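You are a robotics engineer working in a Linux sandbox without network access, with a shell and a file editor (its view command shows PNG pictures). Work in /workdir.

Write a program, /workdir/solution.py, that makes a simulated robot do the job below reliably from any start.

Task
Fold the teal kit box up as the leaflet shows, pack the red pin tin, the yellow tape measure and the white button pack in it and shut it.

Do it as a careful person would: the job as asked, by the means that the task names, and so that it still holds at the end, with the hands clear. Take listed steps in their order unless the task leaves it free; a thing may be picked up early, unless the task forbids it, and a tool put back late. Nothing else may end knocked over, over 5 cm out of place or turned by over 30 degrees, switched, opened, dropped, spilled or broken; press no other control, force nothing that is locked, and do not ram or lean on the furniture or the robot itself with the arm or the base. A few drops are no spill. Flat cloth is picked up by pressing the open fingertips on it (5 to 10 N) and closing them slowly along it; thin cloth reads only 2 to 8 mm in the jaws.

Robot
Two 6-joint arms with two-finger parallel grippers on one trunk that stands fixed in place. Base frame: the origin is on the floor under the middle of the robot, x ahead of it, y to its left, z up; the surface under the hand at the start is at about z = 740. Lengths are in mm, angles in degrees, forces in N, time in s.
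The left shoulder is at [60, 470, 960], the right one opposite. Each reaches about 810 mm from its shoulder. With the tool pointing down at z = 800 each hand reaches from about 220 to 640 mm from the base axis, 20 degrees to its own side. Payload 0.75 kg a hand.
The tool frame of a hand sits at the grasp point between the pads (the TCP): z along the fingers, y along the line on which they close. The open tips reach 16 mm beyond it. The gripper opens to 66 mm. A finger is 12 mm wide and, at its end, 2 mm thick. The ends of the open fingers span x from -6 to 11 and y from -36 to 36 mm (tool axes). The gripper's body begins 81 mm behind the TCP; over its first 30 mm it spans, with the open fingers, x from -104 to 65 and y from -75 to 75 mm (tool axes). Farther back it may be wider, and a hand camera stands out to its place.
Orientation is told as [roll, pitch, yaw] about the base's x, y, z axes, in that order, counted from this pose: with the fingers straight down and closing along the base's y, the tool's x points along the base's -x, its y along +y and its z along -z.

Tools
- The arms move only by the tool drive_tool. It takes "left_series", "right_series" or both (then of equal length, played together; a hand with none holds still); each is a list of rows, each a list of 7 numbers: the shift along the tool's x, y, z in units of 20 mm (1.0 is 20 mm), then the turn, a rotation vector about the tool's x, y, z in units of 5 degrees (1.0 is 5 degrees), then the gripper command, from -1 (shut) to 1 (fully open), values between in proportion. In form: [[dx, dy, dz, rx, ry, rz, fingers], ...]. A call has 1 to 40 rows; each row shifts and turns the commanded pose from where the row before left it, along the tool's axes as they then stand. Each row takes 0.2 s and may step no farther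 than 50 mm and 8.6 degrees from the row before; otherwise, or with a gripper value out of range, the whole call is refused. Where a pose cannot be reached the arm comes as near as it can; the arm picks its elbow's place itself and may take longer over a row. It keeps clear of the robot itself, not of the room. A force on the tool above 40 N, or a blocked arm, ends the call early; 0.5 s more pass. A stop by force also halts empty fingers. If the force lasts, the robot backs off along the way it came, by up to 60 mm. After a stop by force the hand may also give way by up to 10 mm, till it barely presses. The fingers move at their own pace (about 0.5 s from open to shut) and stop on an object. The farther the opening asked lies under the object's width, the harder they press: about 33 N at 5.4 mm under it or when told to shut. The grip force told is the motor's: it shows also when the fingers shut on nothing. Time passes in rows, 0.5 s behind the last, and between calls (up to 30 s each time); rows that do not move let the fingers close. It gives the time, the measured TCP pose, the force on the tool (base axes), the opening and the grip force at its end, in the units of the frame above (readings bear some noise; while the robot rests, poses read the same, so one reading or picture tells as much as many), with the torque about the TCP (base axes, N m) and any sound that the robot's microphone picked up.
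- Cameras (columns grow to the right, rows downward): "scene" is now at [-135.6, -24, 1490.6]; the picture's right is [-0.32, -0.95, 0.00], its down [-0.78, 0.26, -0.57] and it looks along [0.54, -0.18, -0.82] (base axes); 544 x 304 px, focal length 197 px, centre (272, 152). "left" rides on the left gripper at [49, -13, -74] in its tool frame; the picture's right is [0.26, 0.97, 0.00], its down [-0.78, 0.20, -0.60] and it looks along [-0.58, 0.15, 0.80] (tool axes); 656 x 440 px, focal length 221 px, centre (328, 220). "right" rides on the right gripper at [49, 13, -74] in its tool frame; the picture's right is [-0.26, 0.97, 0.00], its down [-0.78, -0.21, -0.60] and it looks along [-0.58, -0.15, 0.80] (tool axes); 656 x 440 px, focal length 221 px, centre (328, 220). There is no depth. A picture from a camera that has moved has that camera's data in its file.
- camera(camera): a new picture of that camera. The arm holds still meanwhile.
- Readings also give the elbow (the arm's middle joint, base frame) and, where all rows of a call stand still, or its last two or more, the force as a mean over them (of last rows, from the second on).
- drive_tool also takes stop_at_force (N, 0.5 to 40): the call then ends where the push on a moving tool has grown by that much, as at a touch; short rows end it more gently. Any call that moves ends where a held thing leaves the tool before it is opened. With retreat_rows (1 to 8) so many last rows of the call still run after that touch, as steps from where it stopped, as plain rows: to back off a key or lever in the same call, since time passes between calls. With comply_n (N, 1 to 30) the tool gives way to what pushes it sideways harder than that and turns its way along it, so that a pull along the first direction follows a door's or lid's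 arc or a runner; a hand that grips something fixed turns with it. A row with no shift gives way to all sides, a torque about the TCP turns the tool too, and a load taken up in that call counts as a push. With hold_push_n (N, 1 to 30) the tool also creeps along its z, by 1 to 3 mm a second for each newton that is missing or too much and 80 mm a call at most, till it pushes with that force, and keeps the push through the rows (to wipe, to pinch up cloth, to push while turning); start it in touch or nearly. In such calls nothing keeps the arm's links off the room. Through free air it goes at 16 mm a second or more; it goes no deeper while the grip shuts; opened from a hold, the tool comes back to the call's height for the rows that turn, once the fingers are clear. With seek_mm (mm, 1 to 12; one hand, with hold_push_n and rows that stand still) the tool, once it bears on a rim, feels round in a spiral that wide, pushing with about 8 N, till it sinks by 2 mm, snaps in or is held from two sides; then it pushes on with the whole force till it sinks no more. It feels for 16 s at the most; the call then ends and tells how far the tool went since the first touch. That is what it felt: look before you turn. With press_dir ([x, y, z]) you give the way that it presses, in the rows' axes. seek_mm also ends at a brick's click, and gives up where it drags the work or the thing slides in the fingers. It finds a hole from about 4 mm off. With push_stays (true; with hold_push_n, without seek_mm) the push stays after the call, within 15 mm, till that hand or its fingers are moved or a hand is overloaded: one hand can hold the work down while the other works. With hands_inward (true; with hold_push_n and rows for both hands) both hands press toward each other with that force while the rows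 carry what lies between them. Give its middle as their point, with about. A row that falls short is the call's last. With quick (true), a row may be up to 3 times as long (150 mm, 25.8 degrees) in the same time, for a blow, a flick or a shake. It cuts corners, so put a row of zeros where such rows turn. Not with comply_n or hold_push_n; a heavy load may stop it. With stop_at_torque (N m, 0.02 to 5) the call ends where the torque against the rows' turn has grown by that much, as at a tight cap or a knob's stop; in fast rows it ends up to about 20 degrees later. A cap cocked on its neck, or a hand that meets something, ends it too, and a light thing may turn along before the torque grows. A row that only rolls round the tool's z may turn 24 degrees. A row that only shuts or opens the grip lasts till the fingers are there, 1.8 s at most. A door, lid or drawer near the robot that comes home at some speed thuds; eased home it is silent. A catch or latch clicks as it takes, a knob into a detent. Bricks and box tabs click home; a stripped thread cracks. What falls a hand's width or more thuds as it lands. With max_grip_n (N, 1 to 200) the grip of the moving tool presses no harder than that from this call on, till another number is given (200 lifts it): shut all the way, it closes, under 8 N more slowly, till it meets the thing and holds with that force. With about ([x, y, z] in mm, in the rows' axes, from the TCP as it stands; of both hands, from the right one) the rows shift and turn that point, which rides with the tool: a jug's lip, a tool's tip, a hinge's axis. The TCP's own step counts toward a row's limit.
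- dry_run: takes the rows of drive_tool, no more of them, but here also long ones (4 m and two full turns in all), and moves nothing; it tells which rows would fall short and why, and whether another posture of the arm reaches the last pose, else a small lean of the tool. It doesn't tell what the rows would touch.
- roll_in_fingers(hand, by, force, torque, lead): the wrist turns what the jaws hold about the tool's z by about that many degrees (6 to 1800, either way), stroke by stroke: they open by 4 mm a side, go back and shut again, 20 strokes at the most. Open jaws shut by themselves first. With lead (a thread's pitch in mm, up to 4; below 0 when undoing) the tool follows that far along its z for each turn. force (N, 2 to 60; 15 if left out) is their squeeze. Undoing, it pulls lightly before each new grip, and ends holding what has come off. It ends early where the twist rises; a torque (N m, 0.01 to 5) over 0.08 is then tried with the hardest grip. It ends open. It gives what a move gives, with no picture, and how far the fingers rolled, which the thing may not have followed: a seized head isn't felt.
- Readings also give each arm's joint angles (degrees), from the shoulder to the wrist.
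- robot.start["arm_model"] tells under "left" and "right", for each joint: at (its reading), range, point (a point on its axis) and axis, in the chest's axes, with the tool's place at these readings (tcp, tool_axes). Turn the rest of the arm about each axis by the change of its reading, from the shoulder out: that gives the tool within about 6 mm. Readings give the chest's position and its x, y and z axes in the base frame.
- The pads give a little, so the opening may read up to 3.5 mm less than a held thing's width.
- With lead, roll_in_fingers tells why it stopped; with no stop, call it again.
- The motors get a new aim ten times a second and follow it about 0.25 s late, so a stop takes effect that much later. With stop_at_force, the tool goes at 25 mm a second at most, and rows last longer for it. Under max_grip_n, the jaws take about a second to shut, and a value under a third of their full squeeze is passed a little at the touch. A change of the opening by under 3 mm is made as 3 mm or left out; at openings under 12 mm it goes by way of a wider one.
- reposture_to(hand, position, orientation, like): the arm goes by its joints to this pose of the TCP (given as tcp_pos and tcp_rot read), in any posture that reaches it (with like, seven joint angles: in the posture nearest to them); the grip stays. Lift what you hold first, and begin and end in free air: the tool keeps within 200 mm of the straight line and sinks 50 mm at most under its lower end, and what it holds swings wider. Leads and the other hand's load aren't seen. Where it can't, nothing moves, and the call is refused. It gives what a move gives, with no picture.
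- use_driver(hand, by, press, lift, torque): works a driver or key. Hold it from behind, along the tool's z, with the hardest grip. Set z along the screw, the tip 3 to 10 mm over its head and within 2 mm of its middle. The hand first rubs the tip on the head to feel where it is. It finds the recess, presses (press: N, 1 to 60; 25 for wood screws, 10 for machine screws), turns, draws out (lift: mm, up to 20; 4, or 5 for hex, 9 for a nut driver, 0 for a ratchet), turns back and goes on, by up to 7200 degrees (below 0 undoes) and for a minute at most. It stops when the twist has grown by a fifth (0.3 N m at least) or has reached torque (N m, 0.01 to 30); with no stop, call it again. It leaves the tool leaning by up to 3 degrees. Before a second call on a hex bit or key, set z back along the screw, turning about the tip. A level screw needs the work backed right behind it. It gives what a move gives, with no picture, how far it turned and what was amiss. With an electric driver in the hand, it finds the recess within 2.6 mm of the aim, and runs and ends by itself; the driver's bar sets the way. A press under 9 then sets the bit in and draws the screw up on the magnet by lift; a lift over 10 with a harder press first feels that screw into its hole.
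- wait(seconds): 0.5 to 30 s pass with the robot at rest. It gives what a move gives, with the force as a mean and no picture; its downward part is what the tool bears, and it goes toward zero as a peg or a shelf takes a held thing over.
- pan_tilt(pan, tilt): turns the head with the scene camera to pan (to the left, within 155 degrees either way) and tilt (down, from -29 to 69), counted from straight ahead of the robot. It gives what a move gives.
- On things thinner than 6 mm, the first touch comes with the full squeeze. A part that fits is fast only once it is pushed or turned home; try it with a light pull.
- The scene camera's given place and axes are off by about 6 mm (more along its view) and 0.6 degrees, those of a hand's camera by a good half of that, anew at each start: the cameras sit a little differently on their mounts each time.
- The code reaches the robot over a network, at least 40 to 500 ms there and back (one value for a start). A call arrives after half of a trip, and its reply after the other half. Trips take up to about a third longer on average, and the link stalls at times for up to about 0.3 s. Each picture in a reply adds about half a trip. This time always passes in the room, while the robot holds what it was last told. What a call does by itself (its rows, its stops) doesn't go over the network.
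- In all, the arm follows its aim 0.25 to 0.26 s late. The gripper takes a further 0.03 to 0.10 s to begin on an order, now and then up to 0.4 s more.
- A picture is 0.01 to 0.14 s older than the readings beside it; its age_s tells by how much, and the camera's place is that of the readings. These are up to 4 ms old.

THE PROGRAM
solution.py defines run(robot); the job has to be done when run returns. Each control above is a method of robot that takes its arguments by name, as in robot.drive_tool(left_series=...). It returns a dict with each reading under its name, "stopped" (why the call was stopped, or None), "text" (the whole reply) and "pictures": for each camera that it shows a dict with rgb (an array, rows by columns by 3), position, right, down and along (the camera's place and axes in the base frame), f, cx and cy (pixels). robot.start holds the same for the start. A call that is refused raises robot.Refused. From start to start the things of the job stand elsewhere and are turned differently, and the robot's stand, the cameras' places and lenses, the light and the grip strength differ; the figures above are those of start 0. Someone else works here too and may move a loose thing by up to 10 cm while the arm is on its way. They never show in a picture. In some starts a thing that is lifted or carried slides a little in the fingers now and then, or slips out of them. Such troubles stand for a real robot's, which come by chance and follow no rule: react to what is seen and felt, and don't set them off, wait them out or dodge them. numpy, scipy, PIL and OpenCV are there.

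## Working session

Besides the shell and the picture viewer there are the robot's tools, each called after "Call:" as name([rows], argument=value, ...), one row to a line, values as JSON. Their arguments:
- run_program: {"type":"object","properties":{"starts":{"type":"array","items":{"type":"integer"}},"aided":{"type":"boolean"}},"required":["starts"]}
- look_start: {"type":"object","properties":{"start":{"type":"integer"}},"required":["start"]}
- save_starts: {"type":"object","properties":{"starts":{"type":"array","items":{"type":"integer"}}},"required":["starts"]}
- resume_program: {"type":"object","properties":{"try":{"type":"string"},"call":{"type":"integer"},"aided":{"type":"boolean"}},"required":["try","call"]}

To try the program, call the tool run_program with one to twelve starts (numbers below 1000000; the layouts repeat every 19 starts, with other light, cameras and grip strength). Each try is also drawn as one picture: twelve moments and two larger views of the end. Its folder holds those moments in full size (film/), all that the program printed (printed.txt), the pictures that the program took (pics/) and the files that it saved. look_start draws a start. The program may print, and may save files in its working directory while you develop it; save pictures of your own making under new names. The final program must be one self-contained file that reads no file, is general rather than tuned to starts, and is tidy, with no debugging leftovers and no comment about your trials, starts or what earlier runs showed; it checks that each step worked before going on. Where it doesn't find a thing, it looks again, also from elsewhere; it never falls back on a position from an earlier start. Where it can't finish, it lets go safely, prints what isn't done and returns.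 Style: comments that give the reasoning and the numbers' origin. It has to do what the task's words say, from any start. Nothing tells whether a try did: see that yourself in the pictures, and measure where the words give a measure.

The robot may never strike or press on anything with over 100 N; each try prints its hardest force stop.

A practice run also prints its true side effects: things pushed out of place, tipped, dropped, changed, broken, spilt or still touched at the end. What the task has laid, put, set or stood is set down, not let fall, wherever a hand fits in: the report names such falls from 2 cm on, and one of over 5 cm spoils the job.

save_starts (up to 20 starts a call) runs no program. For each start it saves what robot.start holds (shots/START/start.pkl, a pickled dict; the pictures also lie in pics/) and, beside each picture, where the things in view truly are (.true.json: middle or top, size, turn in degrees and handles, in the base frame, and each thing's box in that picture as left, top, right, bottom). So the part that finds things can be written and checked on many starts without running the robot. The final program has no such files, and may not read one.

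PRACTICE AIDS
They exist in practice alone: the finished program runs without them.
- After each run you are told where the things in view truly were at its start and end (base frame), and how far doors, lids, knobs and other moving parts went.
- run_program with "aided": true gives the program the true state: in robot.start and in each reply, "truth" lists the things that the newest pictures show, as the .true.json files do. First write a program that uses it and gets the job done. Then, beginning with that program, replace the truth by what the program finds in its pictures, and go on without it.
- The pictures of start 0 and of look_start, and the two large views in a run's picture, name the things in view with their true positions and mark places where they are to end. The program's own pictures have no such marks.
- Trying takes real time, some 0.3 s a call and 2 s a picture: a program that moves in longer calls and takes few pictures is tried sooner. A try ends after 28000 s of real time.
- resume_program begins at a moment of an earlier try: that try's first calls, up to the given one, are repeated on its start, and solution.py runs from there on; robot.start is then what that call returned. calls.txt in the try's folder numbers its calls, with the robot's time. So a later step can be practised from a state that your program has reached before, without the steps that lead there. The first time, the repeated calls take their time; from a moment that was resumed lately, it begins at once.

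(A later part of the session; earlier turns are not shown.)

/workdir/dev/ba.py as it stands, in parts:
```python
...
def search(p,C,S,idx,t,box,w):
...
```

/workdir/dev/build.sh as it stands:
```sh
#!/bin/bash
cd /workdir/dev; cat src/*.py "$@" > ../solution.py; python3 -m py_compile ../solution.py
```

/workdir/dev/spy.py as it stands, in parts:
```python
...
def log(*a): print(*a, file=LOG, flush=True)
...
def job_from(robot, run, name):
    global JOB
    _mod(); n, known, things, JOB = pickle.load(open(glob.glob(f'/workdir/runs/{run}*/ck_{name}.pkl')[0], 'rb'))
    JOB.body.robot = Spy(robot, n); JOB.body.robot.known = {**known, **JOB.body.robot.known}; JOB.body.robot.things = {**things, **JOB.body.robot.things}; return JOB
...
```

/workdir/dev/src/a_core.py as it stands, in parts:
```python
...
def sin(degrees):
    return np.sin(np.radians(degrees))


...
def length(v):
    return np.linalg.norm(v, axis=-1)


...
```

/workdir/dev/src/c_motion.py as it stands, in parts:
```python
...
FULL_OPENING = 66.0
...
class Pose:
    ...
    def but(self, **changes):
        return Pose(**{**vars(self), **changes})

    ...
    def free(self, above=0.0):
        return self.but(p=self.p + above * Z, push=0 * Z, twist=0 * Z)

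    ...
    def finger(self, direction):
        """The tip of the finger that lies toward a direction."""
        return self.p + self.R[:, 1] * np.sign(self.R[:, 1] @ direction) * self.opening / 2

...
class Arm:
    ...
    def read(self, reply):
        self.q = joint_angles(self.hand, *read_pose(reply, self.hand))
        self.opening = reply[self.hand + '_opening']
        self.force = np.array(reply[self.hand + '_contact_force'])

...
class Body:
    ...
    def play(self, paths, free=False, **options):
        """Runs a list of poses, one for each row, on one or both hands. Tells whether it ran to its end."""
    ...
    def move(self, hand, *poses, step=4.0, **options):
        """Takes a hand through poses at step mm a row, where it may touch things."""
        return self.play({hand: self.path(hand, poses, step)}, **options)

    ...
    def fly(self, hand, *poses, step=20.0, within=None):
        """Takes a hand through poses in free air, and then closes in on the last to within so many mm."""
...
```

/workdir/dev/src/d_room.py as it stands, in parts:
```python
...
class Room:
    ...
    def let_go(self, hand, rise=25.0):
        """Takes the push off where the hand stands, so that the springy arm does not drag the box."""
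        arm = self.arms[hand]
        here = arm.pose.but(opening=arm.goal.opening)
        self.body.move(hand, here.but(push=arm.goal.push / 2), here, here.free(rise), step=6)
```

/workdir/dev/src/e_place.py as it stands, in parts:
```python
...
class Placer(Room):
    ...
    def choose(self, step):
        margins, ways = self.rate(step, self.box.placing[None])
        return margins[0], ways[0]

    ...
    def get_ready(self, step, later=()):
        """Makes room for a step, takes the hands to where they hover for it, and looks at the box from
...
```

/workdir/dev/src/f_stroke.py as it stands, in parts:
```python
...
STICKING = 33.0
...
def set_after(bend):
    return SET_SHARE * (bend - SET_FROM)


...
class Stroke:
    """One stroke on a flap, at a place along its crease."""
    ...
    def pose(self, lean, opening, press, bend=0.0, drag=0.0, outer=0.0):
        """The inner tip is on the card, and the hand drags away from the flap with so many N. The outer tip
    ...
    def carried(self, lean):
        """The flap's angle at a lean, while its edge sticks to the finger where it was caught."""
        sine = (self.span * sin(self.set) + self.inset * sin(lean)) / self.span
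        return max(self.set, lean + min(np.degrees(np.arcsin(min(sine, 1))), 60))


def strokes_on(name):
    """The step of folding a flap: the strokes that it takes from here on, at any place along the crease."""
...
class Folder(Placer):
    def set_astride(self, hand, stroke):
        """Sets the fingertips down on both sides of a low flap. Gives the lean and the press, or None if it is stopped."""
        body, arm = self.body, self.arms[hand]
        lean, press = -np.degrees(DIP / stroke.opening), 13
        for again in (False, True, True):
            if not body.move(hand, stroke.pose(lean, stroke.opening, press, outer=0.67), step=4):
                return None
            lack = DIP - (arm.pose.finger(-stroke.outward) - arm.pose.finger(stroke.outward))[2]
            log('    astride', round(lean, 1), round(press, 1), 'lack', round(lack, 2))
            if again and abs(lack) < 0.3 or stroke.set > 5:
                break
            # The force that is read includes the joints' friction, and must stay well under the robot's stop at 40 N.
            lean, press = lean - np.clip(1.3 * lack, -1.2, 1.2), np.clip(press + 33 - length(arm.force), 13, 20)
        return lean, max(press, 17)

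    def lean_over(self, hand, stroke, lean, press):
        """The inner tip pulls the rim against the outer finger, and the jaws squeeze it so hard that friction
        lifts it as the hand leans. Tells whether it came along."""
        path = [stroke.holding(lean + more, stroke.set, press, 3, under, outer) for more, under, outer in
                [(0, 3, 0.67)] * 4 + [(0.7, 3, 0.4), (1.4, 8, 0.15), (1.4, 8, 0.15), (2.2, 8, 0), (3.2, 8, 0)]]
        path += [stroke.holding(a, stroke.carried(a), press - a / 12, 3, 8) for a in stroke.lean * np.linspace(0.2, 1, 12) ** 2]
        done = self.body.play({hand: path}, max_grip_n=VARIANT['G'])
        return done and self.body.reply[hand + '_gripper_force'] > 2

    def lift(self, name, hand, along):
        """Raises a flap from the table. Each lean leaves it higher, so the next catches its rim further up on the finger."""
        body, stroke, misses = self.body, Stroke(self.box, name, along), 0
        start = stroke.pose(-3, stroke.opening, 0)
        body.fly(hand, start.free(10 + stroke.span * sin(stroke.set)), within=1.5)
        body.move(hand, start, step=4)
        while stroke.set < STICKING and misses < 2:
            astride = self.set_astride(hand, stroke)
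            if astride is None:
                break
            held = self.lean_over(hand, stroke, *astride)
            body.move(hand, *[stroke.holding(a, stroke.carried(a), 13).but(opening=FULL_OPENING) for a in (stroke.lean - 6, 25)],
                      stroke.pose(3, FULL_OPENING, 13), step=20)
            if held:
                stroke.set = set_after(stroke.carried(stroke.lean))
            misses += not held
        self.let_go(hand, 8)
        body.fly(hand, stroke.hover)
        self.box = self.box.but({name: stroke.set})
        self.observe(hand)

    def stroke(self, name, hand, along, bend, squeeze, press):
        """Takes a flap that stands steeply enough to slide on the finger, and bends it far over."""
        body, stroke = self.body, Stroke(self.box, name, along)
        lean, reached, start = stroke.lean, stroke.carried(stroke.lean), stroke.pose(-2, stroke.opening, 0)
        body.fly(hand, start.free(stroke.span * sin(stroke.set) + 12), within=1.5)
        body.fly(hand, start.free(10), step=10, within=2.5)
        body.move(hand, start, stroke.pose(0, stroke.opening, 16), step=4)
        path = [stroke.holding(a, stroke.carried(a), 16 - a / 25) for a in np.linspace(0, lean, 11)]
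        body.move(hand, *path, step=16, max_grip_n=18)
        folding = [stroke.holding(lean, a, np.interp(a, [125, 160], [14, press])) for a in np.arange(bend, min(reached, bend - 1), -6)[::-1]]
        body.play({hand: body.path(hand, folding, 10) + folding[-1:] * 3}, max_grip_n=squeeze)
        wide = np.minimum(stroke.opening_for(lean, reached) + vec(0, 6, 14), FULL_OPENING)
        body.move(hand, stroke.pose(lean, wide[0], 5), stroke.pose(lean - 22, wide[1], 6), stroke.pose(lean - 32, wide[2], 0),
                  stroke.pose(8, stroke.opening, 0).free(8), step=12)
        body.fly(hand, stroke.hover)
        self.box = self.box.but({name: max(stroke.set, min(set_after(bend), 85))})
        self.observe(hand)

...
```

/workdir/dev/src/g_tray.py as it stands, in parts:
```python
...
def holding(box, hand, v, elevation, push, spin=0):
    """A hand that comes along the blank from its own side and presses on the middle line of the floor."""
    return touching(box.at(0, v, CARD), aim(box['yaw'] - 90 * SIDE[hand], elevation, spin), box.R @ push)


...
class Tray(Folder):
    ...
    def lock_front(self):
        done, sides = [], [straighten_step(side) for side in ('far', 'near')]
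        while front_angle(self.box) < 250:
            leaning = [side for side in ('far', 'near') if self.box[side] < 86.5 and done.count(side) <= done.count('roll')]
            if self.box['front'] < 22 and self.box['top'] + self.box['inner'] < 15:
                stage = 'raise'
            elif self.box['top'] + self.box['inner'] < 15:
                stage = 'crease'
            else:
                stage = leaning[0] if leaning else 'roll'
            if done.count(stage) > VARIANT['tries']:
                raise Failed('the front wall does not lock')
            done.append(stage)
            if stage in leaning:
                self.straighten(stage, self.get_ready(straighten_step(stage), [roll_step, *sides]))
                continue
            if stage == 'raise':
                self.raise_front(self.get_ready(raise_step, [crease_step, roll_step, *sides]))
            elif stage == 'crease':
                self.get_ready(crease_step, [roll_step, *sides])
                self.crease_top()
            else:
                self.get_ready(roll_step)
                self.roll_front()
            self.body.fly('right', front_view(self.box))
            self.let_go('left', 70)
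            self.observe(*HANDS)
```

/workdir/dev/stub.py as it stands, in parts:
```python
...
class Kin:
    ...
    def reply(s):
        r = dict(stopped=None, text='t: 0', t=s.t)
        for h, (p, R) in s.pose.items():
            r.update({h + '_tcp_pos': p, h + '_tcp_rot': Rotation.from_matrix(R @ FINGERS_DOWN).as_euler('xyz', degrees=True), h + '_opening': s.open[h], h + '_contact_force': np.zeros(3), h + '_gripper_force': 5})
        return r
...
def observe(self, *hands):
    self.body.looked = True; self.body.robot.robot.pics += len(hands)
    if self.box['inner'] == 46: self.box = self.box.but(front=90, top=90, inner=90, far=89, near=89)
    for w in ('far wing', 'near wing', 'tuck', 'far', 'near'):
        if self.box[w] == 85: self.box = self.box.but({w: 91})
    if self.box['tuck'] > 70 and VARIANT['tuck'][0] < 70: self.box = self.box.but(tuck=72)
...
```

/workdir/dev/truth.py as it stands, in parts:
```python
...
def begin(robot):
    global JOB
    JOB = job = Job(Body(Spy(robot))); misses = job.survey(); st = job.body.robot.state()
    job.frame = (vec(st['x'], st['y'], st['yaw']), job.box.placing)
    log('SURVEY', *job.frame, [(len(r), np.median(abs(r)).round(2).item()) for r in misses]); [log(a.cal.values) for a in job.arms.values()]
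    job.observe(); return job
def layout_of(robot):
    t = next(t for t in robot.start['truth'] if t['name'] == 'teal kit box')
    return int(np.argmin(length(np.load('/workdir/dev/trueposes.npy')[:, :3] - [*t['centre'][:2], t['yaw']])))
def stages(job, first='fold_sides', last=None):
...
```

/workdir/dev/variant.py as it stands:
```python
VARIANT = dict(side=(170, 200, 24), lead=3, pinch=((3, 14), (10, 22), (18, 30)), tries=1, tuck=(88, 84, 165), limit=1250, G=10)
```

```bash
cd /workdir; python3 - <<'E'
import re
for n,G in ((126,10),(130,8),(116,12),(119,10),(125,8),(117,12)):
    L=[re.sub(r' +',' ',l).replace('[ ','[').replace(' ]',']').strip() for l in open(f'runs/043_start{n}/log.txt')]
    name=None; st={}
    for i,l in enumerate(L):
        if l.startswith('>lift'): name=l[6:]; k=0
        if l.startswith('astride'): ast=l.split(); prev=L[i-1]
        if ' lean_over ' in l:
            key={'far':'F','near':'N','far wing':'Fw','near wing':'Nw','tuck':'tu'}[name.split(' left')[0].split(' right')[0]]
            before=st.get(key,0)
            g=int(re.search(r' g(\d+)',l).group(1)); after=re.search(key+r'=(\S+)',L[i+1])
            if before<12: print(n,'G',G,name,'try',k,'set',before,'P',ast[2],'lack',ast[4],re.search(r'e\[.*?\] F\[.*?\]',prev).group(0),'->', 'STOP' if L[i-1].startswith('!') else '',re.search(r'o\d+ g\d+',l).group(0), (re.search(key+r'=(\S+)',l) or [0,'-'])[1], (after or [0,'-'])[1])
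            k+=1
        for a,b in re.findall(r'\b(F|N|Fw|Nw|tu)=(-?[\d.]+)',l): st[a]=float(b)
E
```

```text
126 G 10 far left 0 try 0 set 0 P 20.0 lack -0.05 e[-0.1 0.6 0.1] F[-6 6 22] ->  o48 g0 6.3 -
126 G 10 far left 0 try 1 set 6.3 P 20.0 lack 0.14 e[-2.3 2.7 -0.2] F[2 -6 18] ->  o48 g4 54.5 21.7
126 G 10 near left 55 try 0 set 0 P 20.0 lack -0.13 e[0.8 -1.6 1.4] F[3 -8 22] ->  o46 g0 1.1 -
126 G 10 near left 55 try 1 set 1.1 P 20.0 lack -0.06 e[-0.5 3.5 1.6] F[-2 3 30] ->  o45 g0 0 -
126 G 10 near left 55 try 0 set 0.0 P 20.0 lack -0.05 e[0.1 -2.1 1.3] F[1 -2 23] ->  o47 g0 - -
126 G 10 near left 55 try 1 set 0.0 P 20.0 lack 0.05 e[-0.7 1.3 1.3] F[-3 9 29] ->  o49 g0 - -
126 G 10 near left 55 try 0 set 0.0 P 20.0 lack 0.0 e[0.9 0.1 1.4] F[3 -4 29] ->  o45 g0 13.9 -
130 G 8 far left 0 try 0 set 0 P 20.0 lack 0.18 e[-0.6 0.9 0.9] F[4 -3 18] ->  o46 g0 2.8 -
130 G 8 far left 0 try 1 set 2.8 P 19.7 lack 0.1 e[-4.9 -0.2 0.6] F[3 -2 19] ->  o50 g3 57.6 25.1
130 G 8 near left 0 try 0 set 0 P 20.0 lack -0.05 e[1.5 -0.2 2.] F[2 0 26] ->  o52 g7 56.8 24.5
116 G 12 far left -55 try 0 set 0 P 20.0 lack 0.25 e[1.3 -0.1 -0.6] F[-8 5 21] ->  o48 g0 - -
116 G 12 far left -55 try 1 set 0 P 20.0 lack 0.06 e[-4.8 1.4 -0.6] F[3 -3 18] ->  o48 g0 - -
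116 G 12 far left -55 try 0 set 0.9 P 20.0 lack -0.19 e[0.6 0. -0.] F[-8 5 24] ->  o49 g0 5.1 -
116 G 12 far left -55 try 1 set 5.1 P 18.7 lack -0.08 e[-4.5 2.1 -0.7] F[1 -2 17] ->  o47 g0 - -
116 G 12 far left -55 try 0 set 5.1 P 13 lack 0.44 e[0.7 -1.5 -0.5] F[-5 3 16] ->  o48 g0 10.1 -
116 G 12 far left -55 try 1 set 10.1 P 13 lack -0.32 e[-5. 0.2 0.1] F[-13 8 21] ->  o48 g0 8.1 -
116 G 12 far left -55 try 0 set 7.9 P 13 lack 0.32 e[1. -0.6 -0.1] F[0 0 15] -> STOP o44 g0 25.4 -
116 G 12 near left 0 try 0 set 0 P 20.0 lack 0.17 e[0.8 -1.1 1.2] F[-6 6 25] ->  o49 g2 52.7 24.7
119 G 10 far left 0 try 0 set 0 P 20.0 lack 0.24 e[-1.2 -0.2 -1.8] F[7 -4 19] ->  o49 g0 - -
119 G 10 far left 0 try 1 set 0 P 20.0 lack 0.0 e[-8.9 -1.1 -2.5] F[2 -1 19] ->  o46 g0 2 -
119 G 10 far left 0 try 0 set 2.0 P 20.0 lack -0.02 e[-0.7 -0.3 -1.3] F[-3 1 22] ->  o48 g0 8.5 -
119 G 10 far left 0 try 1 set 8.5 P 20.0 lack 0.08 e[-8. -0.5 -2.] F[2 -2 19] ->  o48 g0 - -
119 G 10 far left 0 try 0 set 8.5 P 13 lack -0.52 e[-1.7 1.6 -1.1] F[-5 3 19] ->  o48 g4 54.3 22.9
119 G 10 near left 55 try 0 set 0 P 20.0 lack 0.37 e[-0.8 0.6 0.3] F[-2 2 29] -> STOP o59 g0 - -
119 G 10 near left 55 try 1 set 0 P 20.0 lack -0.01 e[-2.7 0.6 0.6] F[-2 0 38] -> STOP o62 g0 - -
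119 G 10 near left 55 try 0 set 0 P 13.0 lack 0.03 e[-0.4 -0.1 0.7] F[0 -1 28] -> STOP o59 g0 - -
119 G 10 near left 55 try 1 set 0 P 20.0 lack -0.18 e[-1.8 -2.1 1.] F[4 -3 13] ->  o50 g0 - 1.1
119 G 10 near left 55 try 0 set 1.1 P 20.0 lack 0.29 e[-0.9 0.2 0.5] F[2 -2 30] ->  o50 g4 58 25.3
125 G 8 far wing left -205 try 0 set 0 P 20.0 lack -0.19 e[-1.8 -0.3 1.4] F[-10 5 28] ->  o41 g0 6 -
125 G 8 far wing left -205 try 1 set 6.0 P 20.0 lack 0.02 e[-0.5 -1.8 1.2] F[-9 4 25] ->  o41 g0 - -
125 G 8 far wing left -205 try 0 set 6.0 P 13 lack -0.01 e[0.6 -0.8 1.4] F[-6 3 17] ->  o40 g4 52.2 22.2
125 G 8 near wing left 205 try 0 set 0 P 20.0 lack -0.14 e[-0.9 0.7 0.9] F[-2 2 28] ->  o46 g6 64.1 29.1
125 G 8 tuck left 0 try 0 set 0 P 20.0 lack 0.03 e[-0.5 -0.3 1.1] F[-6 2 28] ->  o44 g6 58.2 26.4
117 G 12 far wing left -205 try 0 set 0 P 20.0 lack 0.12 e[1.5 0.5 1.5] F[1 2 30] ->  o40 g0 7.6 -
117 G 12 far wing left -205 try 1 set 7.6 P 20.0 lack 0.2 e[3.2 -2.3 2.1] F[-3 1 25] ->  o38 g0 - -
117 G 12 far wing left -205 try 0 set 8.0 P 13 lack -0.26 e[1. -0.9 1.8] F[-7 3 20] ->  o39 g5 60.4 26.9
117 G 12 near wing left 240 try 0 set 0 P 20.0 lack -0.01 e[-0.1 -1. 1.7] F[-2 1 38] -> STOP o52 g2 - -
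117 G 12 near wing left 240 try 0 set 0 P 19.1 lack -0.07 e[-0.7 1. 2.] F[1 2 37] -> STOP o51 g1 - -
117 G 12 near wing left 240 try 0 set 0 P 18.6 lack 0.03 e[0.7 -0.6 1.7] F[-1 0 27] -> STOP o40 g0 22.3 -
117 G 12 tuck left 0 try 0 set 0 P 20.0 lack -0.12 e[0.1 -0.4 1.7] F[1 -1 34] ->  o38 g0 1.4 -
117 G 12 tuck left 0 try 1 set 1.4 P 19.6 lack -0.19 e[-1.8 3.4 1.7] F[-4 2 37] ->  o43 g0 - -
117 G 12 tuck left 0 try 0 set 1.4 P 20.0 lack -0.15 e[0.1 0.2 1.6] F[0 -1 36] ->  o42 g0 1.5 -
117 G 12 tuck left 0 try 1 set 1.5 P 19.7 lack -0.13 e[0.5 7. 2.2] F[-1 3 37] ->  o40 g0 0.1 -
117 G 12 tuck left 0 try 0 set 0.1 P 20.0 lack -0.0 e[1. -0. 1.6] F[0 0 31] ->  o38 g0 - -
117 G 12 tuck left 0 try 1 set 0.1 P 19.1 lack 0.06 e[-1.1 2.5 1.6] F[-6 3 33] ->  o42 g0 - -
117 G 12 tuck left 0 try 0 set 0.1 P 20.0 lack -0.23 e[-1.1 1.1 1.8] F[-1 0 34] ->  o42 g0 - -
117 G 12 tuck left 0 try 1 set 0.1 P 18.7 lack 0.12 e[-1.4 3.7 1.6] F[-2 2 35] ->  o38 g0 - -
117 G 12 tuck left 0 try 0 set 0.1 P 20.0 lack -0.18 e[-0.9 -0.5 1.6] F[-6 0 29] ->  o42 g0 - -
117 G 12 tuck left 0 try 1 set 0.1 P 16.2 lack 0.17 e[-0.1 5.3 1.4] F[-3 4 33] ->  o42 g0 - -
117 G 12 tuck left 0 try 0 set 0.7 P 20.0 lack -0.2 e[-0.4 0.4 1.8] F[-1 0 30] ->  o42 g0 - -
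117 G 12 tuck left 0 try 1 set 0.7 P 20.0 lack -0.06 e[-1.3 3.1 1.8] F[-2 2 33] ->  o42 g0 - -
117 G 12 tuck left 0 try 0 set 0.6 P 20.0 lack -0.04 e[1.3 0.7 1.6] F[2 1 31] ->  o42 g0 - -
117 G 12 tuck left 0 try 1 set 0.6 P 19.1 lack -0.23 e[0.7 4. 1.7] F[0 1 34] ->  o42 g0 - -
117 G 12 tuck left 0 try 0 set 0.6 P 18.1 lack -0.21 e[-0.6 0.2 1.8] F[-6 2 34] ->  o43 g0 - -
117 G 12 tuck left 0 try 1 set 0.6 P 17.5 lack 0.22 e[-0.4 5.7 1.7] F[-5 5 33] ->  o43 g0 - -
```

```bash
cd /workdir/dev
python3 - <<'E'
p='/workdir/dev/src/f_stroke.py'; s=open(p).read()
a=s.index("    def lean_over"); b=s.index("    def stroke(self")
s=s[:a]+'''    def lean_over(self, hand, stroke, lean, press):
        """The inner tip pulls the rim against the outer finger, and the jaws squeeze it so hard that friction
        lifts it as the hand leans. Tells whether it came along."""
        squeeze, drag = VARIANT['G'], VARIANT['drag']
        catch = [stroke.holding(lean + more, stroke.set, press, drag, under, outer) for more, under, outer in
                 [(0, 3, 0.67)] * 3 + [(0.7, 3, 0.4), (1.5, 3, 0.15), (2.2, 12, 0), (2.6, 12, 0), (3, 12, 0)]]
        path = [stroke.holding(a, stroke.carried(a), press - a / 12, drag, 12) for a in stroke.lean * np.linspace(0.2, 1, 11) ** 2]
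        done = self.body.play({hand: catch}, max_grip_n=squeeze) and self.body.play({hand: path}, max_grip_n=squeeze)
        return done and self.body.reply[hand + '_gripper_force'] > 2

    def lift(self, name, hand, along):
        """Raises a flap from the table. Each lean leaves it higher, so the next catches its rim further up on the finger."""
        body, arm, stroke = self.body, self.arms[hand], Stroke(self.box, name, along)
        start = stroke.pose(-3, stroke.opening, 0)
        body.fly(hand, start.free(10 + stroke.span * sin(stroke.set)), within=1.5)
        body.move(hand, start, step=4)
        while stroke.set < STICKING:
            astride = self.set_astride(hand, stroke)
            if astride is None or not self.lean_over(hand, stroke, *astride):
                break
            # The jaws open only as the hand comes upright: before, that would drive the inner tip into the card.
            body.move(hand, stroke.holding(28, stroke.carried(28), 8, under=-3), stroke.pose(3, FULL_OPENING, 8), step=18)
            stroke.set = set_after(stroke.carried(stroke.lean))
        self.let_go(hand, 12)
        body.fly(hand, arm.goal.but(opening=FULL_OPENING).free(8), stroke.hover)
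        self.box = self.box.but({name: stroke.set})
        self.observe(hand)

'''+s[b:]
s=s.replace("np.clip(press + 33 - length(arm.force), 13, 20)","np.clip(press + 29 - length(arm.force), 13, 20)").replace("return lean, max(press, 17)","return lean, press")
s=s.replace("""            if again and abs(lack) < 0.3 or stroke.set > 5:
                break
""","""            if again and abs(lack) < 0.4:
                break
""").replace("""13, 20)
        return lean, press""","""13, 20)
            if stroke.set > 5:
                break
        return lean, press""")
open(p,'w').write(s)
p='/workdir/dev/src/g_tray.py'; s=open(p).read()
s=s.replace("self.box[side] < 86.5 and done.count(side) <= done.count('roll')","self.box[side] < VARIANT['upright'] and done.count(side) <= done.count('roll')")
open(p,'w').write(s)
E
sed -n '/def set_astride/,/def lean_over/p' src/f_stroke.py
echo "VARIANT = dict(side=(170, 200, 20), lead=3, pinch=((3, 14), (10, 22), (18, 30)), tries=1, tuck=(88, 84, 165), limit=1250, G=7, drag=4, upright=0)" > variant.py
cat > r.py <<'E'
def run(robot):
    if robot.start['t'] > 100:
        VARIANT.update(limit=robot.start['t'] + 150, tries=0)
        return stages(job_from(robot, '043_start130', 'fold_ears'), 'lock_front', 'lock_front')
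    k = layout_of(robot); VARIANT.update(limit=270)
    job = begin(robot)
    try:
        for name in ('far', 'far wing', 'tuck', 'near wing', 'near') * 3:
            if job.box[name] < 15 and job.choose(strokes_on(name))[0] > -3:
                k += 1; VARIANT['G'], VARIANT['drag'] = ((7, 4), (5.5, 6), (8.5, 3))[k % 3]; before = job.box[name]
                job.lift(name, *job.get_ready(strokes_on(name))); print(name, VARIANT['G'], before, '->', job.box[name])
    except Exception as e: log(traceback.format_exc()); print(repr(e))
E
./build.sh spy.py truth.py variant.py r.py
```

```text
    def set_astride(self, hand, stroke):
        """Sets the fingertips down on both sides of a low flap. Gives the lean and the press, or None if it is stopped."""
        body, arm = self.body, self.arms[hand]
        lean, press = -np.degrees(DIP / stroke.opening), 13
        for again in (False, True, True):
            if not body.move(hand, stroke.pose(lean, stroke.opening, press, outer=0.67), step=4):
                return None
            lack = DIP - (arm.pose.finger(-stroke.outward) - arm.pose.finger(stroke.outward))[2]
            log('    astride', round(lean, 1), round(press, 1), 'lack', round(lack, 2))
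            if again and abs(lack) < 0.4:
                break
            # The force that is read includes the joints' friction, and must stay well under the robot's stop at 40 N.
            lean, press = lean - np.clip(1.3 * lack, -1.2, 1.2), np.clip(press + 29 - length(arm.force), 13, 20)
            if stroke.set > 5:
                break
        return lean, press

    def lean_over(self, hand, stroke, lean, press):
```

Call:
run_program(starts=[135,144,145,149,138], aided=true)

```text
start 135: the program ran to its end; ended at 186 s after 98 calls; force stops 1, the hardest at 42 N; side effects: none; picture: runs/044_start135/film.png
truly, at the start (base frame, mm): teal kit box middle [453.0, 83.0, 741.0], turned 5.0 degrees; red pin tin middle [450.0, -206.0, 759.0], turned -103.0 degrees; teal kit box inside top [453.0, 85.0, 743.0], turned 5.0 degrees; yellow tape measure middle [537.0, -230.0, 758.0], turned -126.0 degrees; white button pack middle [624.0, -255.0, 759.0], turned -110.0 degrees; teal kit box left side middle [339.0, 73.0, 741.0], turned to 0.0 degrees (shut 90.0, open 0.0); teal kit box left back ear middle [330.0, 174.0, 741.0], turned to 0.0 degrees (shut 90.0, open 0.0); teal kit box left front ear middle [348.0, -29.0, 741.0], turned to -0.0 degrees (shut 90.0, open 0.0); teal kit box back wall middle [444.0, 185.0, 741.0], turned to -0.0 degrees (shut 90.0, open 0.0); teal kit box front wall middle [462.0, -19.0, 741.0], turned to -0.0 degrees (shut 90.0, open 0.0); teal kit box wall top middle [464.0, -47.0, 741.0], turned to -0.0 degrees (shut 90.0, open 0.0); notions board middle [537.0, -230.0, 744.0], turned -106.0 degrees; teal kit box left lid wing middle [332.0, 276.0, 741.0], turned to 0.0 degrees (shut 90.0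, open 0.0); teal kit box inner wall middle [467.0, -76.0, 741.0], turned to -0.0 degrees (shut 90.0, open 0.0); teal kit box lid middle [435.0, 282.0, 741.0], turned to 0.0 degrees (shut 90.0, open 0.0); teal kit box right side middle [567.0, 93.0, 741.0], turned to 0.0 degrees (shut 90.0, open 0.0)
truly, at the end (base frame, mm): teal kit box middle [631.0, 467.0, 742.0], turned 0.0 degrees; red pin tin middle [450.0, -206.0, 759.0], turned -103.0 degrees; teal kit box inside top [631.0, 468.0, 743.0], turned 0.0 degrees; yellow tape measure middle [537.0, -230.0, 758.0], turned -126.0 degrees; white button pack middle [624.0, -255.0, 759.0], turned -110.0 degrees; teal kit box front wall middle [630.0, 364.0, 742.0], turned to -0.1 degrees (shut 90.0, open 0.0); teal kit box wall top middle [630.0, 335.0, 742.0], turned to 0.9 degrees (shut 90.0, open 0.0); teal kit box inner wall middle [630.0, 307.0, 743.0], turned to 1.0 degrees (shut 90.0, open 0.0); teal kit box left front ear middle [516.0, 365.0, 747.0], turned to 0.2 degrees (shut 90.0, open 0.0); teal kit box right front ear middle [745.0, 363.0, 743.0], turned to 2.8 degrees (shut 90.0, open 0.0); teal kit box left side middle [517.0, 467.0, 747.0], turned to 12.1 degrees (shut 90.0, open 0.0); teal kit box right side middle [746.0, 466.0, 742.0], turned to 0.3 degrees (shut 90.0, open 0.0); teal kit box back wall middle [632.0, 569.0, 742.0], turned to 0.1 degrees (shut 90.0, open 0.0); teal kit box left back ear middle [518.0, 569.0, 747.0], turned to 1.0 degrees (shut 90.0, open 0.0); teal kit box right back ear middle [746.0, 568.0, 742.0], turned to 0.4 degrees (shut 90.0, open 0.0); teal kit box lid middle [632.0, 666.0, 742.0], turned to -0.0 degrees (shut 90.0, open 0.0)
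truly, parts that move: teal kit box left side turns from 90 (shut) to 0 (open) degrees: 0 at the start, 0 to 12.8 on the way, 12.1 at the end; teal kit box left back ear turns from 90 (shut) to 0 (open) degrees: 0 at the start, 0 to 1 on the way, 1 at the end; teal kit box left front ear turns from 90 (shut) to 0 (open) degrees: -0 at the start, -0 to 0.6 on the way, 0.2 at the end; teal kit box back wall turns from 90 (shut) to 0 (open) degrees: -0 at the start, -2.2 to 2 on the way, 0.1 at the end; teal kit box front wall turns from 90 (shut) to 0 (open) degrees: -0 at the start, -0.1 to 0.7 on the way, -0.1 at the end; teal kit box wall top turns from 90 (shut) to 0 (open) degrees: -0 at the start, -0 to 0.9 on the way, 0.9 at the end; teal kit box left lid wing turns from 90 (shut) to 0 (open) degrees: 0 at the start, 0 to 60.2 on the way, 26.2 at the end; teal kit box inner wall turns from 90 (shut) to 0 (open) degrees: -0 at the start, -0 to 1 on the way, 1 at the end
far wing 7 0.0 -> 5.0
tuck 5.5 0.0 -> 41.0
near wing 8.5 0.0 -> 25.0
near 7 0.0 -> 12.8
Failed('there is no room on the table for the next step')

start 144: the program ran to its end; ended at 148 s after 80 calls; force stops 0; side effects: kit box lid is still touched; picture: runs/044_start144/film.png
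truly, at the start (base frame, mm): teal kit box middle [454.0, 84.0, 741.0], turned 8.0 degrees; red pin tin middle [412.0, -199.0, 759.0], turned -107.0 degrees; teal kit box inside top [453.0, 86.0, 743.0], turned 8.0 degrees; yellow tape measure middle [497.0, -230.0, 758.0], turned -130.0 degrees; white button pack middle [581.0, -262.0, 759.0], turned -114.0 degrees; notions board middle [497.0, -230.0, 744.0], turned -110.0 degrees; teal kit box left side middle [340.0, 69.0, 741.0], turned to 0.0 degrees (shut 90.0, open 0.0); teal kit box left back ear middle [327.0, 170.0, 741.0], turned to 0.0 degrees (shut 90.0, open 0.0); teal kit box left front ear middle [354.0, -33.0, 741.0], turned to -0.0 degrees (shut 90.0, open 0.0); teal kit box inner wall middle [475.0, -74.0, 741.0], turned to -0.0 degrees (shut 90.0, open 0.0); teal kit box wall top middle [471.0, -46.0, 741.0], turned to -0.0 degrees (shut 90.0, open 0.0); teal kit box left lid wing middle [324.0, 271.0, 741.0], turned to 0.0 degrees (shut 90.0, open 0.0); teal kit box back wall middle [440.0, 185.0, 741.0], turned to -0.0 degrees (shut 90.0, open 0.0); teal kit box front wall middle [467.0, -17.0, 741.0], turned to -0.0 degrees (shut 90.0, open 0.0); teal kit box lid middle [427.0, 281.0, 741.0], turned to 0.0 degrees (shut 90.0, open 0.0); teal kit box right front ear middle [581.0, -2.0, 741.0], turned to -0.0 degrees (shut 90.0, open 0.0)
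truly, at the end (base frame, mm): teal kit box middle [569.0, 65.0, 904.0], turned 70.0 degrees; red pin tin middle [401.0, -242.0, 759.0], turned -104.0 degrees; teal kit box inside top [567.0, 65.0, 905.0], turned 70.0 degrees; yellow tape measure middle [497.0, -230.0, 758.0], turned -130.0 degrees; white button pack middle [581.0, -262.0, 759.0], turned -114.0 degrees; teal kit box left lid wing middle [372.0, 101.0, 797.0], turned to 11.6 degrees (shut 90.0, open 0.0); teal kit box lid middle [401.0, 166.0, 872.0], turned to -2.8 degrees (shut 90.0, open 0.0); teal kit box lid flap middle [322.0, 204.0, 865.0], turned to 43.8 degrees (shut 90.0, open 0.0); teal kit box left back ear middle [455.0, 42.0, 805.0], turned to 0.2 degrees (shut 90.0, open 0.0); teal kit box left front ear middle [631.0, -57.0, 834.0], turned to 1.0 degrees (shut 90.0, open 0.0); teal kit box back wall middle [481.0, 115.0, 890.0], turned to -2.0 degrees (shut 90.0, open 0.0); teal kit box left side middle [543.0, -7.0, 819.0], turned to 1.1 degrees (shut 90.0, open 0.0); notions board middle [497.0, -230.0, 744.0], turned -110.0 degrees; teal kit box right lid wing middle [421.0, 231.0, 950.0], turned to 5.5 degrees (shut 90.0, open 0.0); teal kit box right back ear middle [508.0, 185.0, 976.0], turned to -0.0 degrees (shut 90.0, open 0.0); teal kit box front wall middle [658.0, 15.0, 918.0], turned to 0.3 degrees (shut 90.0, open 0.0)
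truly, parts that move: teal kit box left side turns from 90 (shut) to 0 (open) degrees: 0 at the start, 0 to 1.2 on the way, 1.1 at the end; teal kit box left back ear turns from 90 (shut) to 0 (open) degrees: 0 at the start, 0 to 0.2 on the way, 0.2 at the end; teal kit box left front ear turns from 90 (shut) to 0 (open) degrees: -0 at the start, -0 to 1.1 on the way, 1 at the end; teal kit box inner wall turns from 90 (shut) to 0 (open) degrees: -0 at the start, -0 to -0 on the way, 0 at the end; teal kit box wall top turns from 90 (shut) to 0 (open) degrees: -0 at the start, -0 to -0 on the way, 0 at the end; teal kit box left lid wing turns from 90 (shut) to 0 (open) degrees: 0 at the start, 0 to 11.6 on the way, 11.6 at the end; teal kit box back wall turns from 90 (shut) to 0 (open) degrees: -0 at the start, -2.1 to 2 on the way, -2 at the end; teal kit box front wall turns from 90 (shut) to 0 (open) degrees: -0 at the start, -0 to 0.5 on the way, 0.3 at the end
far wing 7 0.0 -> 5.5
tuck 5.5 0.0 -> 43.9
near wing 8.5 0.1 -> 11.6
Failed('there is no room on the table for the next step')

start 145: the program ran to its end; ended at 172 s after 97 calls; force stops 1, the hardest at 41 N; side effects: none; picture: runs/044_start145/film.png
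truly, at the start (base frame, mm): teal kit box middle [381.0, 90.0, 741.0], turned 17.0 degrees; red pin tin middle [402.0, -267.0, 759.0], turned -68.0 degrees; teal kit box inside top [381.0, 91.0, 743.0], turned 17.0 degrees; yellow tape measure middle [487.0, -237.0, 758.0], turned -91.0 degrees; white button pack middle [572.0, -207.0, 759.0], turned -75.0 degrees; teal kit box front wall middle [410.0, -8.0, 741.0], turned to -0.0 degrees (shut 90.0, open 0.0); teal kit box left side middle [271.0, 57.0, 741.0], turned to 0.0 degrees (shut 90.0, open 0.0); teal kit box left front ear middle [301.0, -42.0, 741.0], turned to -0.0 degrees (shut 90.0, open 0.0); teal kit box wall top middle [419.0, -36.0, 741.0], turned to -0.0 degrees (shut 90.0, open 0.0); teal kit box inner wall middle [427.0, -63.0, 741.0], turned to -0.0 degrees (shut 90.0, open 0.0); teal kit box back wall middle [352.0, 188.0, 741.0], turned to -0.0 degrees (shut 90.0, open 0.0); teal kit box right side middle [491.0, 123.0, 741.0], turned to -0.0 degrees (shut 90.0, open 0.0); teal kit box right front ear middle [520.0, 24.0, 741.0], turned to -0.0 degrees (shut 90.0, open 0.0); teal kit box left back ear middle [242.0, 154.0, 741.0], turned to 0.0 degrees (shut 90.0, open 0.0); notions board middle [487.0, -237.0, 744.0], turned -71.0 degrees; teal kit box right back ear middle [461.0, 220.0, 741.0], turned to 0.0 degrees (shut 90.0, open 0.0)
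truly, at the end (base frame, mm): teal kit box middle [323.0, 60.0, 742.0], turned 20.0 degrees; red pin tin middle [402.0, -267.0, 759.0], turned -68.0 degrees; teal kit box inside top [322.0, 62.0, 743.0], turned 20.0 degrees; yellow tape measure middle [487.0, -237.0, 758.0], turned -91.0 degrees; white button pack middle [572.0, -207.0, 759.0], turned -75.0 degrees; teal kit box right side middle [431.0, 99.0, 743.0], turned to 3.6 degrees (shut 90.0, open 0.0); teal kit box right front ear middle [466.0, 3.0, 744.0], turned to 0.8 degrees (shut 90.0, open 0.0); teal kit box right back ear middle [396.0, 195.0, 743.0], turned to 0.4 degrees (shut 90.0, open 0.0); teal kit box front wall middle [358.0, -36.0, 742.0], turned to 0.5 degrees (shut 90.0, open 0.0); teal kit box back wall middle [288.0, 156.0, 742.0], turned to -0.1 degrees (shut 90.0, open 0.0); teal kit box wall top middle [368.0, -63.0, 742.0], turned to 0.2 degrees (shut 90.0, open 0.0); teal kit box inner wall middle [377.0, -90.0, 742.0], turned to 0.1 degrees (shut 90.0, open 0.0); box leaflet middle [677.0, 108.0, 873.0], turned -88.0 degrees; teal kit box right lid wing middle [352.0, 286.0, 742.0], turned to 1.7 degrees (shut 90.0, open 0.0); teal kit box left side middle [215.0, 21.0, 742.0], turned to 0.0 degrees (shut 90.0, open 0.0); teal kit box lid middle [255.0, 247.0, 741.0], turned to 0.0 degrees (shut 90.0, open 0.0)
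truly, parts that move: teal kit box front wall turns from 90 (shut) to 0 (open) degrees: -0 at the start, -0 to 1 on the way, 0.5 at the end; teal kit box left side turns from 90 (shut) to 0 (open) degrees: 0 at the start, 0 to 0 on the way, 0 at the end; teal kit box left front ear turns from 90 (shut) to 0 (open) degrees: -0 at the start, -0 to 0.8 on the way, 0.8 at the end; teal kit box wall top turns from 90 (shut) to 0 (open) degrees: -0 at the start, -0 to 0.2 on the way, 0.2 at the end; teal kit box inner wall turns from 90 (shut) to 0 (open) degrees: -0 at the start, -0 to 0.1 on the way, 0.1 at the end; teal kit box back wall turns from 90 (shut) to 0 (open) degrees: -0 at the start, -1.5 to 2 on the way, -0.1 at the end; teal kit box right side turns from 90 (shut) to 0 (open) degrees: -0 at the start, -0 to 3.6 on the way, 3.6 at the end; teal kit box right front ear turns from 90 (shut) to 0 (open) degrees: -0 at the start, -0 to 1 on the way, 0.8 at the end
far 5.5 -0.0 -> 0.2
far wing 8.5 0.0 -> 1.7
tuck 7 0.1 -> 27.2
far 5.5 0.2 -> 0.0
far 8.5 0.0 -> 3.6

start 149: the program ran to its end; ended at 270 s after 142 calls; force stops 0; side effects: kit box lid is still touched; kit box flap is still touched; picture: runs/044_start149/film.png
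truly, at the start (base frame, mm): teal kit box middle [385.0, 117.0, 741.0], turned -4.0 degrees; red pin tin middle [295.0, -157.0, 759.0], turned -118.0 degrees; teal kit box inside top [385.0, 119.0, 743.0], turned -4.0 degrees; yellow tape measure middle [372.0, -203.0, 758.0], turned -141.0 degrees; white button pack middle [450.0, -249.0, 759.0], turned -125.0 degrees; teal kit box left side middle [270.0, 126.0, 741.0], turned to 0.0 degrees (shut 90.0, open 0.0); teal kit box back wall middle [392.0, 219.0, 741.0], turned to -0.0 degrees (shut 90.0, open 0.0); teal kit box left back ear middle [278.0, 227.0, 741.0], turned to 0.0 degrees (shut 90.0, open 0.0); teal kit box front wall middle [377.0, 15.0, 741.0], turned to -0.0 degrees (shut 90.0, open 0.0); teal kit box left front ear middle [263.0, 24.0, 741.0], turned to -0.0 degrees (shut 90.0, open 0.0); notions board middle [372.0, -203.0, 744.0], turned -121.0 degrees; teal kit box wall top middle [375.0, -14.0, 741.0], turned to -0.0 degrees (shut 90.0, open 0.0); teal kit box inner wall middle [373.0, -42.0, 741.0], turned to -0.0 degrees (shut 90.0, open 0.0); teal kit box right side middle [499.0, 109.0, 741.0], turned to 0.0 degrees (shut 90.0, open 0.0); teal kit box right back ear middle [507.0, 210.0, 741.0], turned to 0.0 degrees (shut 90.0, open 0.0); teal kit box right front ear middle [491.0, 6.0, 741.0], turned to -0.0 degrees (shut 90.0, open 0.0)
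truly, at the end (base frame, mm): teal kit box middle [345.0, 95.0, 742.0], turned -2.0 degrees; red pin tin middle [295.0, -157.0, 759.0], turned -118.0 degrees; teal kit box inside top [345.0, 97.0, 743.0], turned -2.0 degrees; yellow tape measure middle [372.0, -203.0, 758.0], turned -141.0 degrees; white button pack middle [450.0, -249.0, 759.0], turned -125.0 degrees; teal kit box lid flap middle [355.0, 386.0, 746.0], turned to 12.1 degrees (shut 90.0, open 0.0); teal kit box lid middle [351.0, 294.0, 741.0], turned to -0.0 degrees (shut 90.0, open 0.0); teal kit box right lid wing middle [451.0, 294.0, 754.0], turned to 38.2 degrees (shut 90.0, open 0.0); teal kit box left lid wing middle [253.0, 301.0, 754.0], turned to 41.7 degrees (shut 90.0, open 0.0); teal kit box back wall middle [348.0, 197.0, 741.0], turned to 0.0 degrees (shut 90.0, open 0.0); teal kit box right back ear middle [457.0, 193.0, 757.0], turned to 0.0 degrees (shut 90.0, open 0.0); teal kit box left back ear middle [234.0, 201.0, 742.0], turned to 0.0 degrees (shut 90.0, open 0.0); notions board middle [372.0, -203.0, 744.0], turned -121.0 degrees; teal kit box right side middle [454.0, 91.0, 757.0], turned to 38.5 degrees (shut 90.0, open 0.0); teal kit box left side middle [230.0, 99.0, 742.0], turned to 0.0 degrees (shut 90.0, open 0.0); box leaflet middle [629.0, 148.0, 873.0], turned -92.0 degrees
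truly, parts that move: teal kit box left side turns from 90 (shut) to 0 (open) degrees: 0 at the start, 0 to 0 on the way, 0 at the end; teal kit box back wall turns from 90 (shut) to 0 (open) degrees: -0 at the start, -0.2 to 2 on the way, 0 at the end; teal kit box left back ear turns from 90 (shut) to 0 (open) degrees: 0 at the start, 0 to 0.1 on the way, 0 at the end; teal kit box front wall turns from 90 (shut) to 0 (open) degrees: -0 at the start, -0 to 0.4 on the way, 0 at the end; teal kit box left front ear turns from 90 (shut) to 0 (open) degrees: -0 at the start, -0 to 0.7 on the way, 0.6 at the end; teal kit box wall top turns from 90 (shut) to 0 (open) degrees: -0 at the start, -0 to -0 on the way, 0 at the end; teal kit box inner wall turns from 90 (shut) to 0 (open) degrees: -0 at the start, -0 to -0 on the way, -0 at the end; teal kit box right side turns from 90 (shut) to 0 (open) degrees: 0 at the start, 0 to 81.1 on the way, 38.5 at the end
far wing 8.5 0.0 -> 7.0
tuck 7 0.0 -> 6.5
near wing 5.5 0.0 -> 41.7
far 8.5 0.0 -> 2.4
far wing 7 7.0 -> 38.2
tuck 5.5 6.5 -> 10.2
far 8.5 2.4 -> 38.5
RuntimeError('time cap')

start 138: the program ran to its end; ended at 271 s after 147 calls; force stops 1, the hardest at 51 N; side effects: kit box right dust is still touched; picture: runs/044_start138/film.png
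truly, at the start (base frame, mm): teal kit box middle [403.0, 144.0, 741.0], turned -7.0 degrees; red pin tin middle [632.0, -188.0, 759.0], turned 81.0 degrees; teal kit box inside top [403.0, 146.0, 743.0], turned -7.0 degrees; yellow tape measure middle [544.0, -170.0, 758.0], turned 58.0 degrees; white button pack middle [456.0, -151.0, 759.0], turned 74.0 degrees; teal kit box left side middle [289.0, 159.0, 741.0], turned to 0.0 degrees (shut 90.0, open 0.0); teal kit box left front ear middle [276.0, 57.0, 741.0], turned to -0.0 degrees (shut 90.0, open 0.0); teal kit box front wall middle [390.0, 42.0, 741.0], turned to -0.0 degrees (shut 90.0, open 0.0); teal kit box inner wall middle [382.0, -14.0, 741.0], turned to -0.0 degrees (shut 90.0, open 0.0); teal kit box wall top middle [386.0, 14.0, 741.0], turned to -0.0 degrees (shut 90.0, open 0.0); teal kit box left back ear middle [302.0, 260.0, 741.0], turned to 0.0 degrees (shut 90.0, open 0.0); teal kit box back wall middle [416.0, 245.0, 741.0], turned to -0.0 degrees (shut 90.0, open 0.0); teal kit box right side middle [517.0, 129.0, 741.0], turned to 0.0 degrees (shut 90.0, open 0.0); teal kit box right front ear middle [503.0, 27.0, 741.0], turned to -0.0 degrees (shut 90.0, open 0.0); notions board middle [544.0, -170.0, 744.0], turned 78.0 degrees; teal kit box right back ear middle [529.0, 230.0, 741.0], turned to 0.0 degrees (shut 90.0, open 0.0)
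truly, at the end (base frame, mm): teal kit box middle [307.0, 148.0, 742.0], turned -4.0 degrees; red pin tin middle [632.0, -188.0, 759.0], turned 81.0 degrees; teal kit box inside top [307.0, 150.0, 743.0], turned -4.0 degrees; yellow tape measure middle [544.0, -170.0, 758.0], turned 58.0 degrees; white button pack middle [456.0, -151.0, 759.0], turned 74.0 degrees; teal kit box right lid wing middle [422.0, 344.0, 751.0], turned to 28.1 degrees (shut 90.0, open 0.0); teal kit box right back ear middle [428.0, 242.0, 743.0], turned to 0.3 degrees (shut 90.0, open 0.0); teal kit box lid middle [320.0, 347.0, 741.0], turned to 0.0 degrees (shut 90.0, open 0.0); teal kit box lid flap middle [326.0, 436.0, 754.0], turned to 34.8 degrees (shut 90.0, open 0.0); teal kit box back wall middle [314.0, 250.0, 742.0], turned to -0.0 degrees (shut 90.0, open 0.0); teal kit box right side middle [421.0, 141.0, 743.0], turned to 3.0 degrees (shut 90.0, open 0.0); teal kit box left lid wing middle [219.0, 357.0, 751.0], turned to 28.2 degrees (shut 90.0, open 0.0); teal kit box left back ear middle [200.0, 257.0, 744.0], turned to -0.2 degrees (shut 90.0, open 0.0); teal kit box left side middle [193.0, 156.0, 744.0], turned to 6.3 degrees (shut 90.0, open 0.0); teal kit box right front ear middle [415.0, 39.0, 743.0], turned to 0.8 degrees (shut 90.0, open 0.0); box leaflet middle [681.0, 160.0, 873.0], turned -90.0 degrees
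truly, parts that move: teal kit box left side turns from 90 (shut) to 0 (open) degrees: 0 at the start, 0 to 6.5 on the way, 6.3 at the end; teal kit box left front ear turns from 90 (shut) to 0 (open) degrees: -0 at the start, -0 to 0.8 on the way, 0.2 at the end; teal kit box front wall turns from 90 (shut) to 0 (open) degrees: -0 at the start, -0 to 0.9 on the way, 0.4 at the end; teal kit box inner wall turns from 90 (shut) to 0 (open) degrees: -0 at the start, -0 to 0.2 on the way, 0.1 at the end; teal kit box wall top turns from 90 (shut) to 0 (open) degrees: -0 at the start, -0 to 0.3 on the way, 0.1 at the end; teal kit box left back ear turns from 90 (shut) to 0 (open) degrees: 0 at the start, -0.2 to 0 on the way, -0.2 at the end; teal kit box back wall turns from 90 (shut) to 0 (open) degrees: -0 at the start, -1.8 to 0.3 on the way, -0 at the end; teal kit box right side turns from 90 (shut) to 0 (open) degrees: 0 at the start, 0 to 3.1 on the way, 3 at the end
far 7 0.0 -> 0.1
far wing 5.5 0.0 -> 1.1
tuck 8.5 0.0 -> 35.3
near wing 7 0.1 -> 28.3
near 5.5 0.0 -> 6.5
far 8.5 0.1 -> 0.1
far wing 7 1.2 -> 6.3
far 5.5 0.0 -> 3.0
RuntimeError('time cap')
```

Call:
resume_program(try="043_start130", call=293, aided=true)

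```text
start 130: the program ran to its end; ended at 714 s after 87 calls; force stops 4, the hardest at 40 N; side effects: kit box is still touched; kit box lid is still touched; picture: runs/045_start130/film.png
truly, at the start (base frame, mm): teal kit box middle [385.0, 117.0, 741.0], turned -4.0 degrees; red pin tin middle [295.0, -157.0, 759.0], turned -118.0 degrees; teal kit box inside top [385.0, 119.0, 743.0], turned -4.0 degrees; yellow tape measure middle [372.0, -203.0, 758.0], turned -141.0 degrees; white button pack middle [449.0, -249.0, 759.0], turned -125.0 degrees; notions board middle [372.0, -203.0, 744.0], turned -121.0 degrees; teal kit box inner wall middle [373.0, -42.0, 741.0], turned to -0.0 degrees (shut 90.0, open 0.0); teal kit box left side middle [270.0, 126.0, 741.0], turned to 0.0 degrees (shut 90.0, open 0.0); teal kit box wall top middle [375.0, -14.0, 741.0], turned to -0.0 degrees (shut 90.0, open 0.0); teal kit box left front ear middle [263.0, 24.0, 741.0], turned to -0.0 degrees (shut 90.0, open 0.0); teal kit box front wall middle [377.0, 15.0, 741.0], turned to -0.0 degrees (shut 90.0, open 0.0); teal kit box left back ear middle [278.0, 227.0, 741.0], turned to 0.0 degrees (shut 90.0, open 0.0); teal kit box back wall middle [393.0, 219.0, 741.0], turned to -0.0 degrees (shut 90.0, open 0.0); teal kit box right front ear middle [491.0, 6.0, 741.0], turned to -0.0 degrees (shut 90.0, open 0.0); teal kit box right side middle [499.0, 108.0, 741.0], turned to 0.0 degrees (shut 90.0, open 0.0); teal kit box left lid wing middle [296.0, 327.0, 741.0], turned to 0.0 degrees (shut 90.0, open 0.0)
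truly, at the end (base frame, mm): teal kit box middle [334.0, 101.0, 741.0], turned 23.0 degrees; teal kit box inside top [333.0, 103.0, 743.0], turned 23.0 degrees; yellow tape measure middle [372.0, -203.0, 758.0], turned -141.0 degrees; white button pack middle [449.0, -249.0, 759.0], turned -125.0 degrees; teal kit box lid middle [256.0, 285.0, 741.0], turned to 0.0 degrees (shut 90.0, open 0.0); teal kit box left side middle [247.0, 65.0, 767.0], turned to 78.6 degrees (shut 90.0, open 0.0); teal kit box right lid wing middle [351.0, 328.0, 742.0], turned to 0.2 degrees (shut 90.0, open 0.0); teal kit box left front ear middle [302.0, 7.0, 772.0], turned to 87.5 degrees (shut 90.0, open 0.0); teal kit box left back ear middle [241.0, 149.0, 772.0], turned to 76.4 degrees (shut 90.0, open 0.0); teal kit box front wall middle [372.0, 10.0, 754.0], turned to 28.6 degrees (shut 90.0, open 0.0); teal kit box back wall middle [294.0, 195.0, 741.0], turned to -0.0 degrees (shut 90.0, open 0.0); teal kit box lid flap middle [221.0, 370.0, 742.0], turned to 0.1 degrees (shut 90.0, open 0.0); teal kit box right back ear middle [361.0, 201.0, 769.0], turned to 73.7 degrees (shut 90.0, open 0.0); teal kit box wall top middle [381.0, -13.0, 769.0], turned to 23.8 degrees (shut 90.0, open 0.0); teal kit box right front ear middle [421.0, 54.0, 770.0], turned to 83.3 degrees (shut 90.0, open 0.0); teal kit box right side middle [418.0, 136.0, 767.0], turned to 84.8 degrees (shut 90.0, open 0.0)
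truly, parts that move: teal kit box inner wall turns from 90 (shut) to 0 (open) degrees: -0 at the start, -0 to 13.7 on the way, 2.9 at the end; teal kit box left side turns from 90 (shut) to 0 (open) degrees: 0 at the start, 0 to 146 on the way, 78.6 at the end; teal kit box wall top turns from 90 (shut) to 0 (open) degrees: -0 at the start, -0 to 52.7 on the way, 23.8 at the end; teal kit box left front ear turns from 90 (shut) to 0 (open) degrees: -0 at the start, -25 to 169.1 on the way, 87.5 at the end; teal kit box front wall turns from 90 (shut) to 0 (open) degrees: -0 at the start, -0 to 77.2 on the way, 28.6 at the end; teal kit box left back ear turns from 90 (shut) to 0 (open) degrees: 0 at the start, -25.2 to 150.1 on the way, 76.4 at the end; teal kit box back wall turns from 90 (shut) to 0 (open) degrees: -0 at the start, -0.3 to 1.1 on the way, -0 at the end; teal kit box right front ear turns from 90 (shut) to 0 (open) degrees: -0 at the start, -29.6 to 162.6 on the way, 83.3 at the end
failed in lock_front RuntimeError('time cap')
x=334 y=101 yaw=23 in=2.9 N=78.6 to=23.8 Nf=87.5 fr=28.6 Nb=76.4 Ff=83.3 F=84.8 Fb=73.7
```

```bash
ls -ld --time-style=full-iso /workdir/runs/04[4-9]*
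```

```text
drwxr-xr-x 4 agent agent 4096 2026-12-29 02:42:57.784718955 +0000 /workdir/runs/044_start135
drwxr-xr-x 4 agent agent 4096 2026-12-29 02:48:19.600732528 +0000 /workdir/runs/044_start138
drwxr-xr-x 4 agent agent 4096 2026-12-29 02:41:40.436715692 +0000 /workdir/runs/044_start144
drwxr-xr-x 4 agent agent 4096 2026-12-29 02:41:10.428714426 +0000 /workdir/runs/044_start145
drwxr-xr-x 4 agent agent 4096 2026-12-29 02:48:13.012732250 +0000 /workdir/runs/044_start149
drwxr-xr-x 4 agent agent 4096 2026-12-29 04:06:13.040929646 +0000 /workdir/runs/045_start130
```

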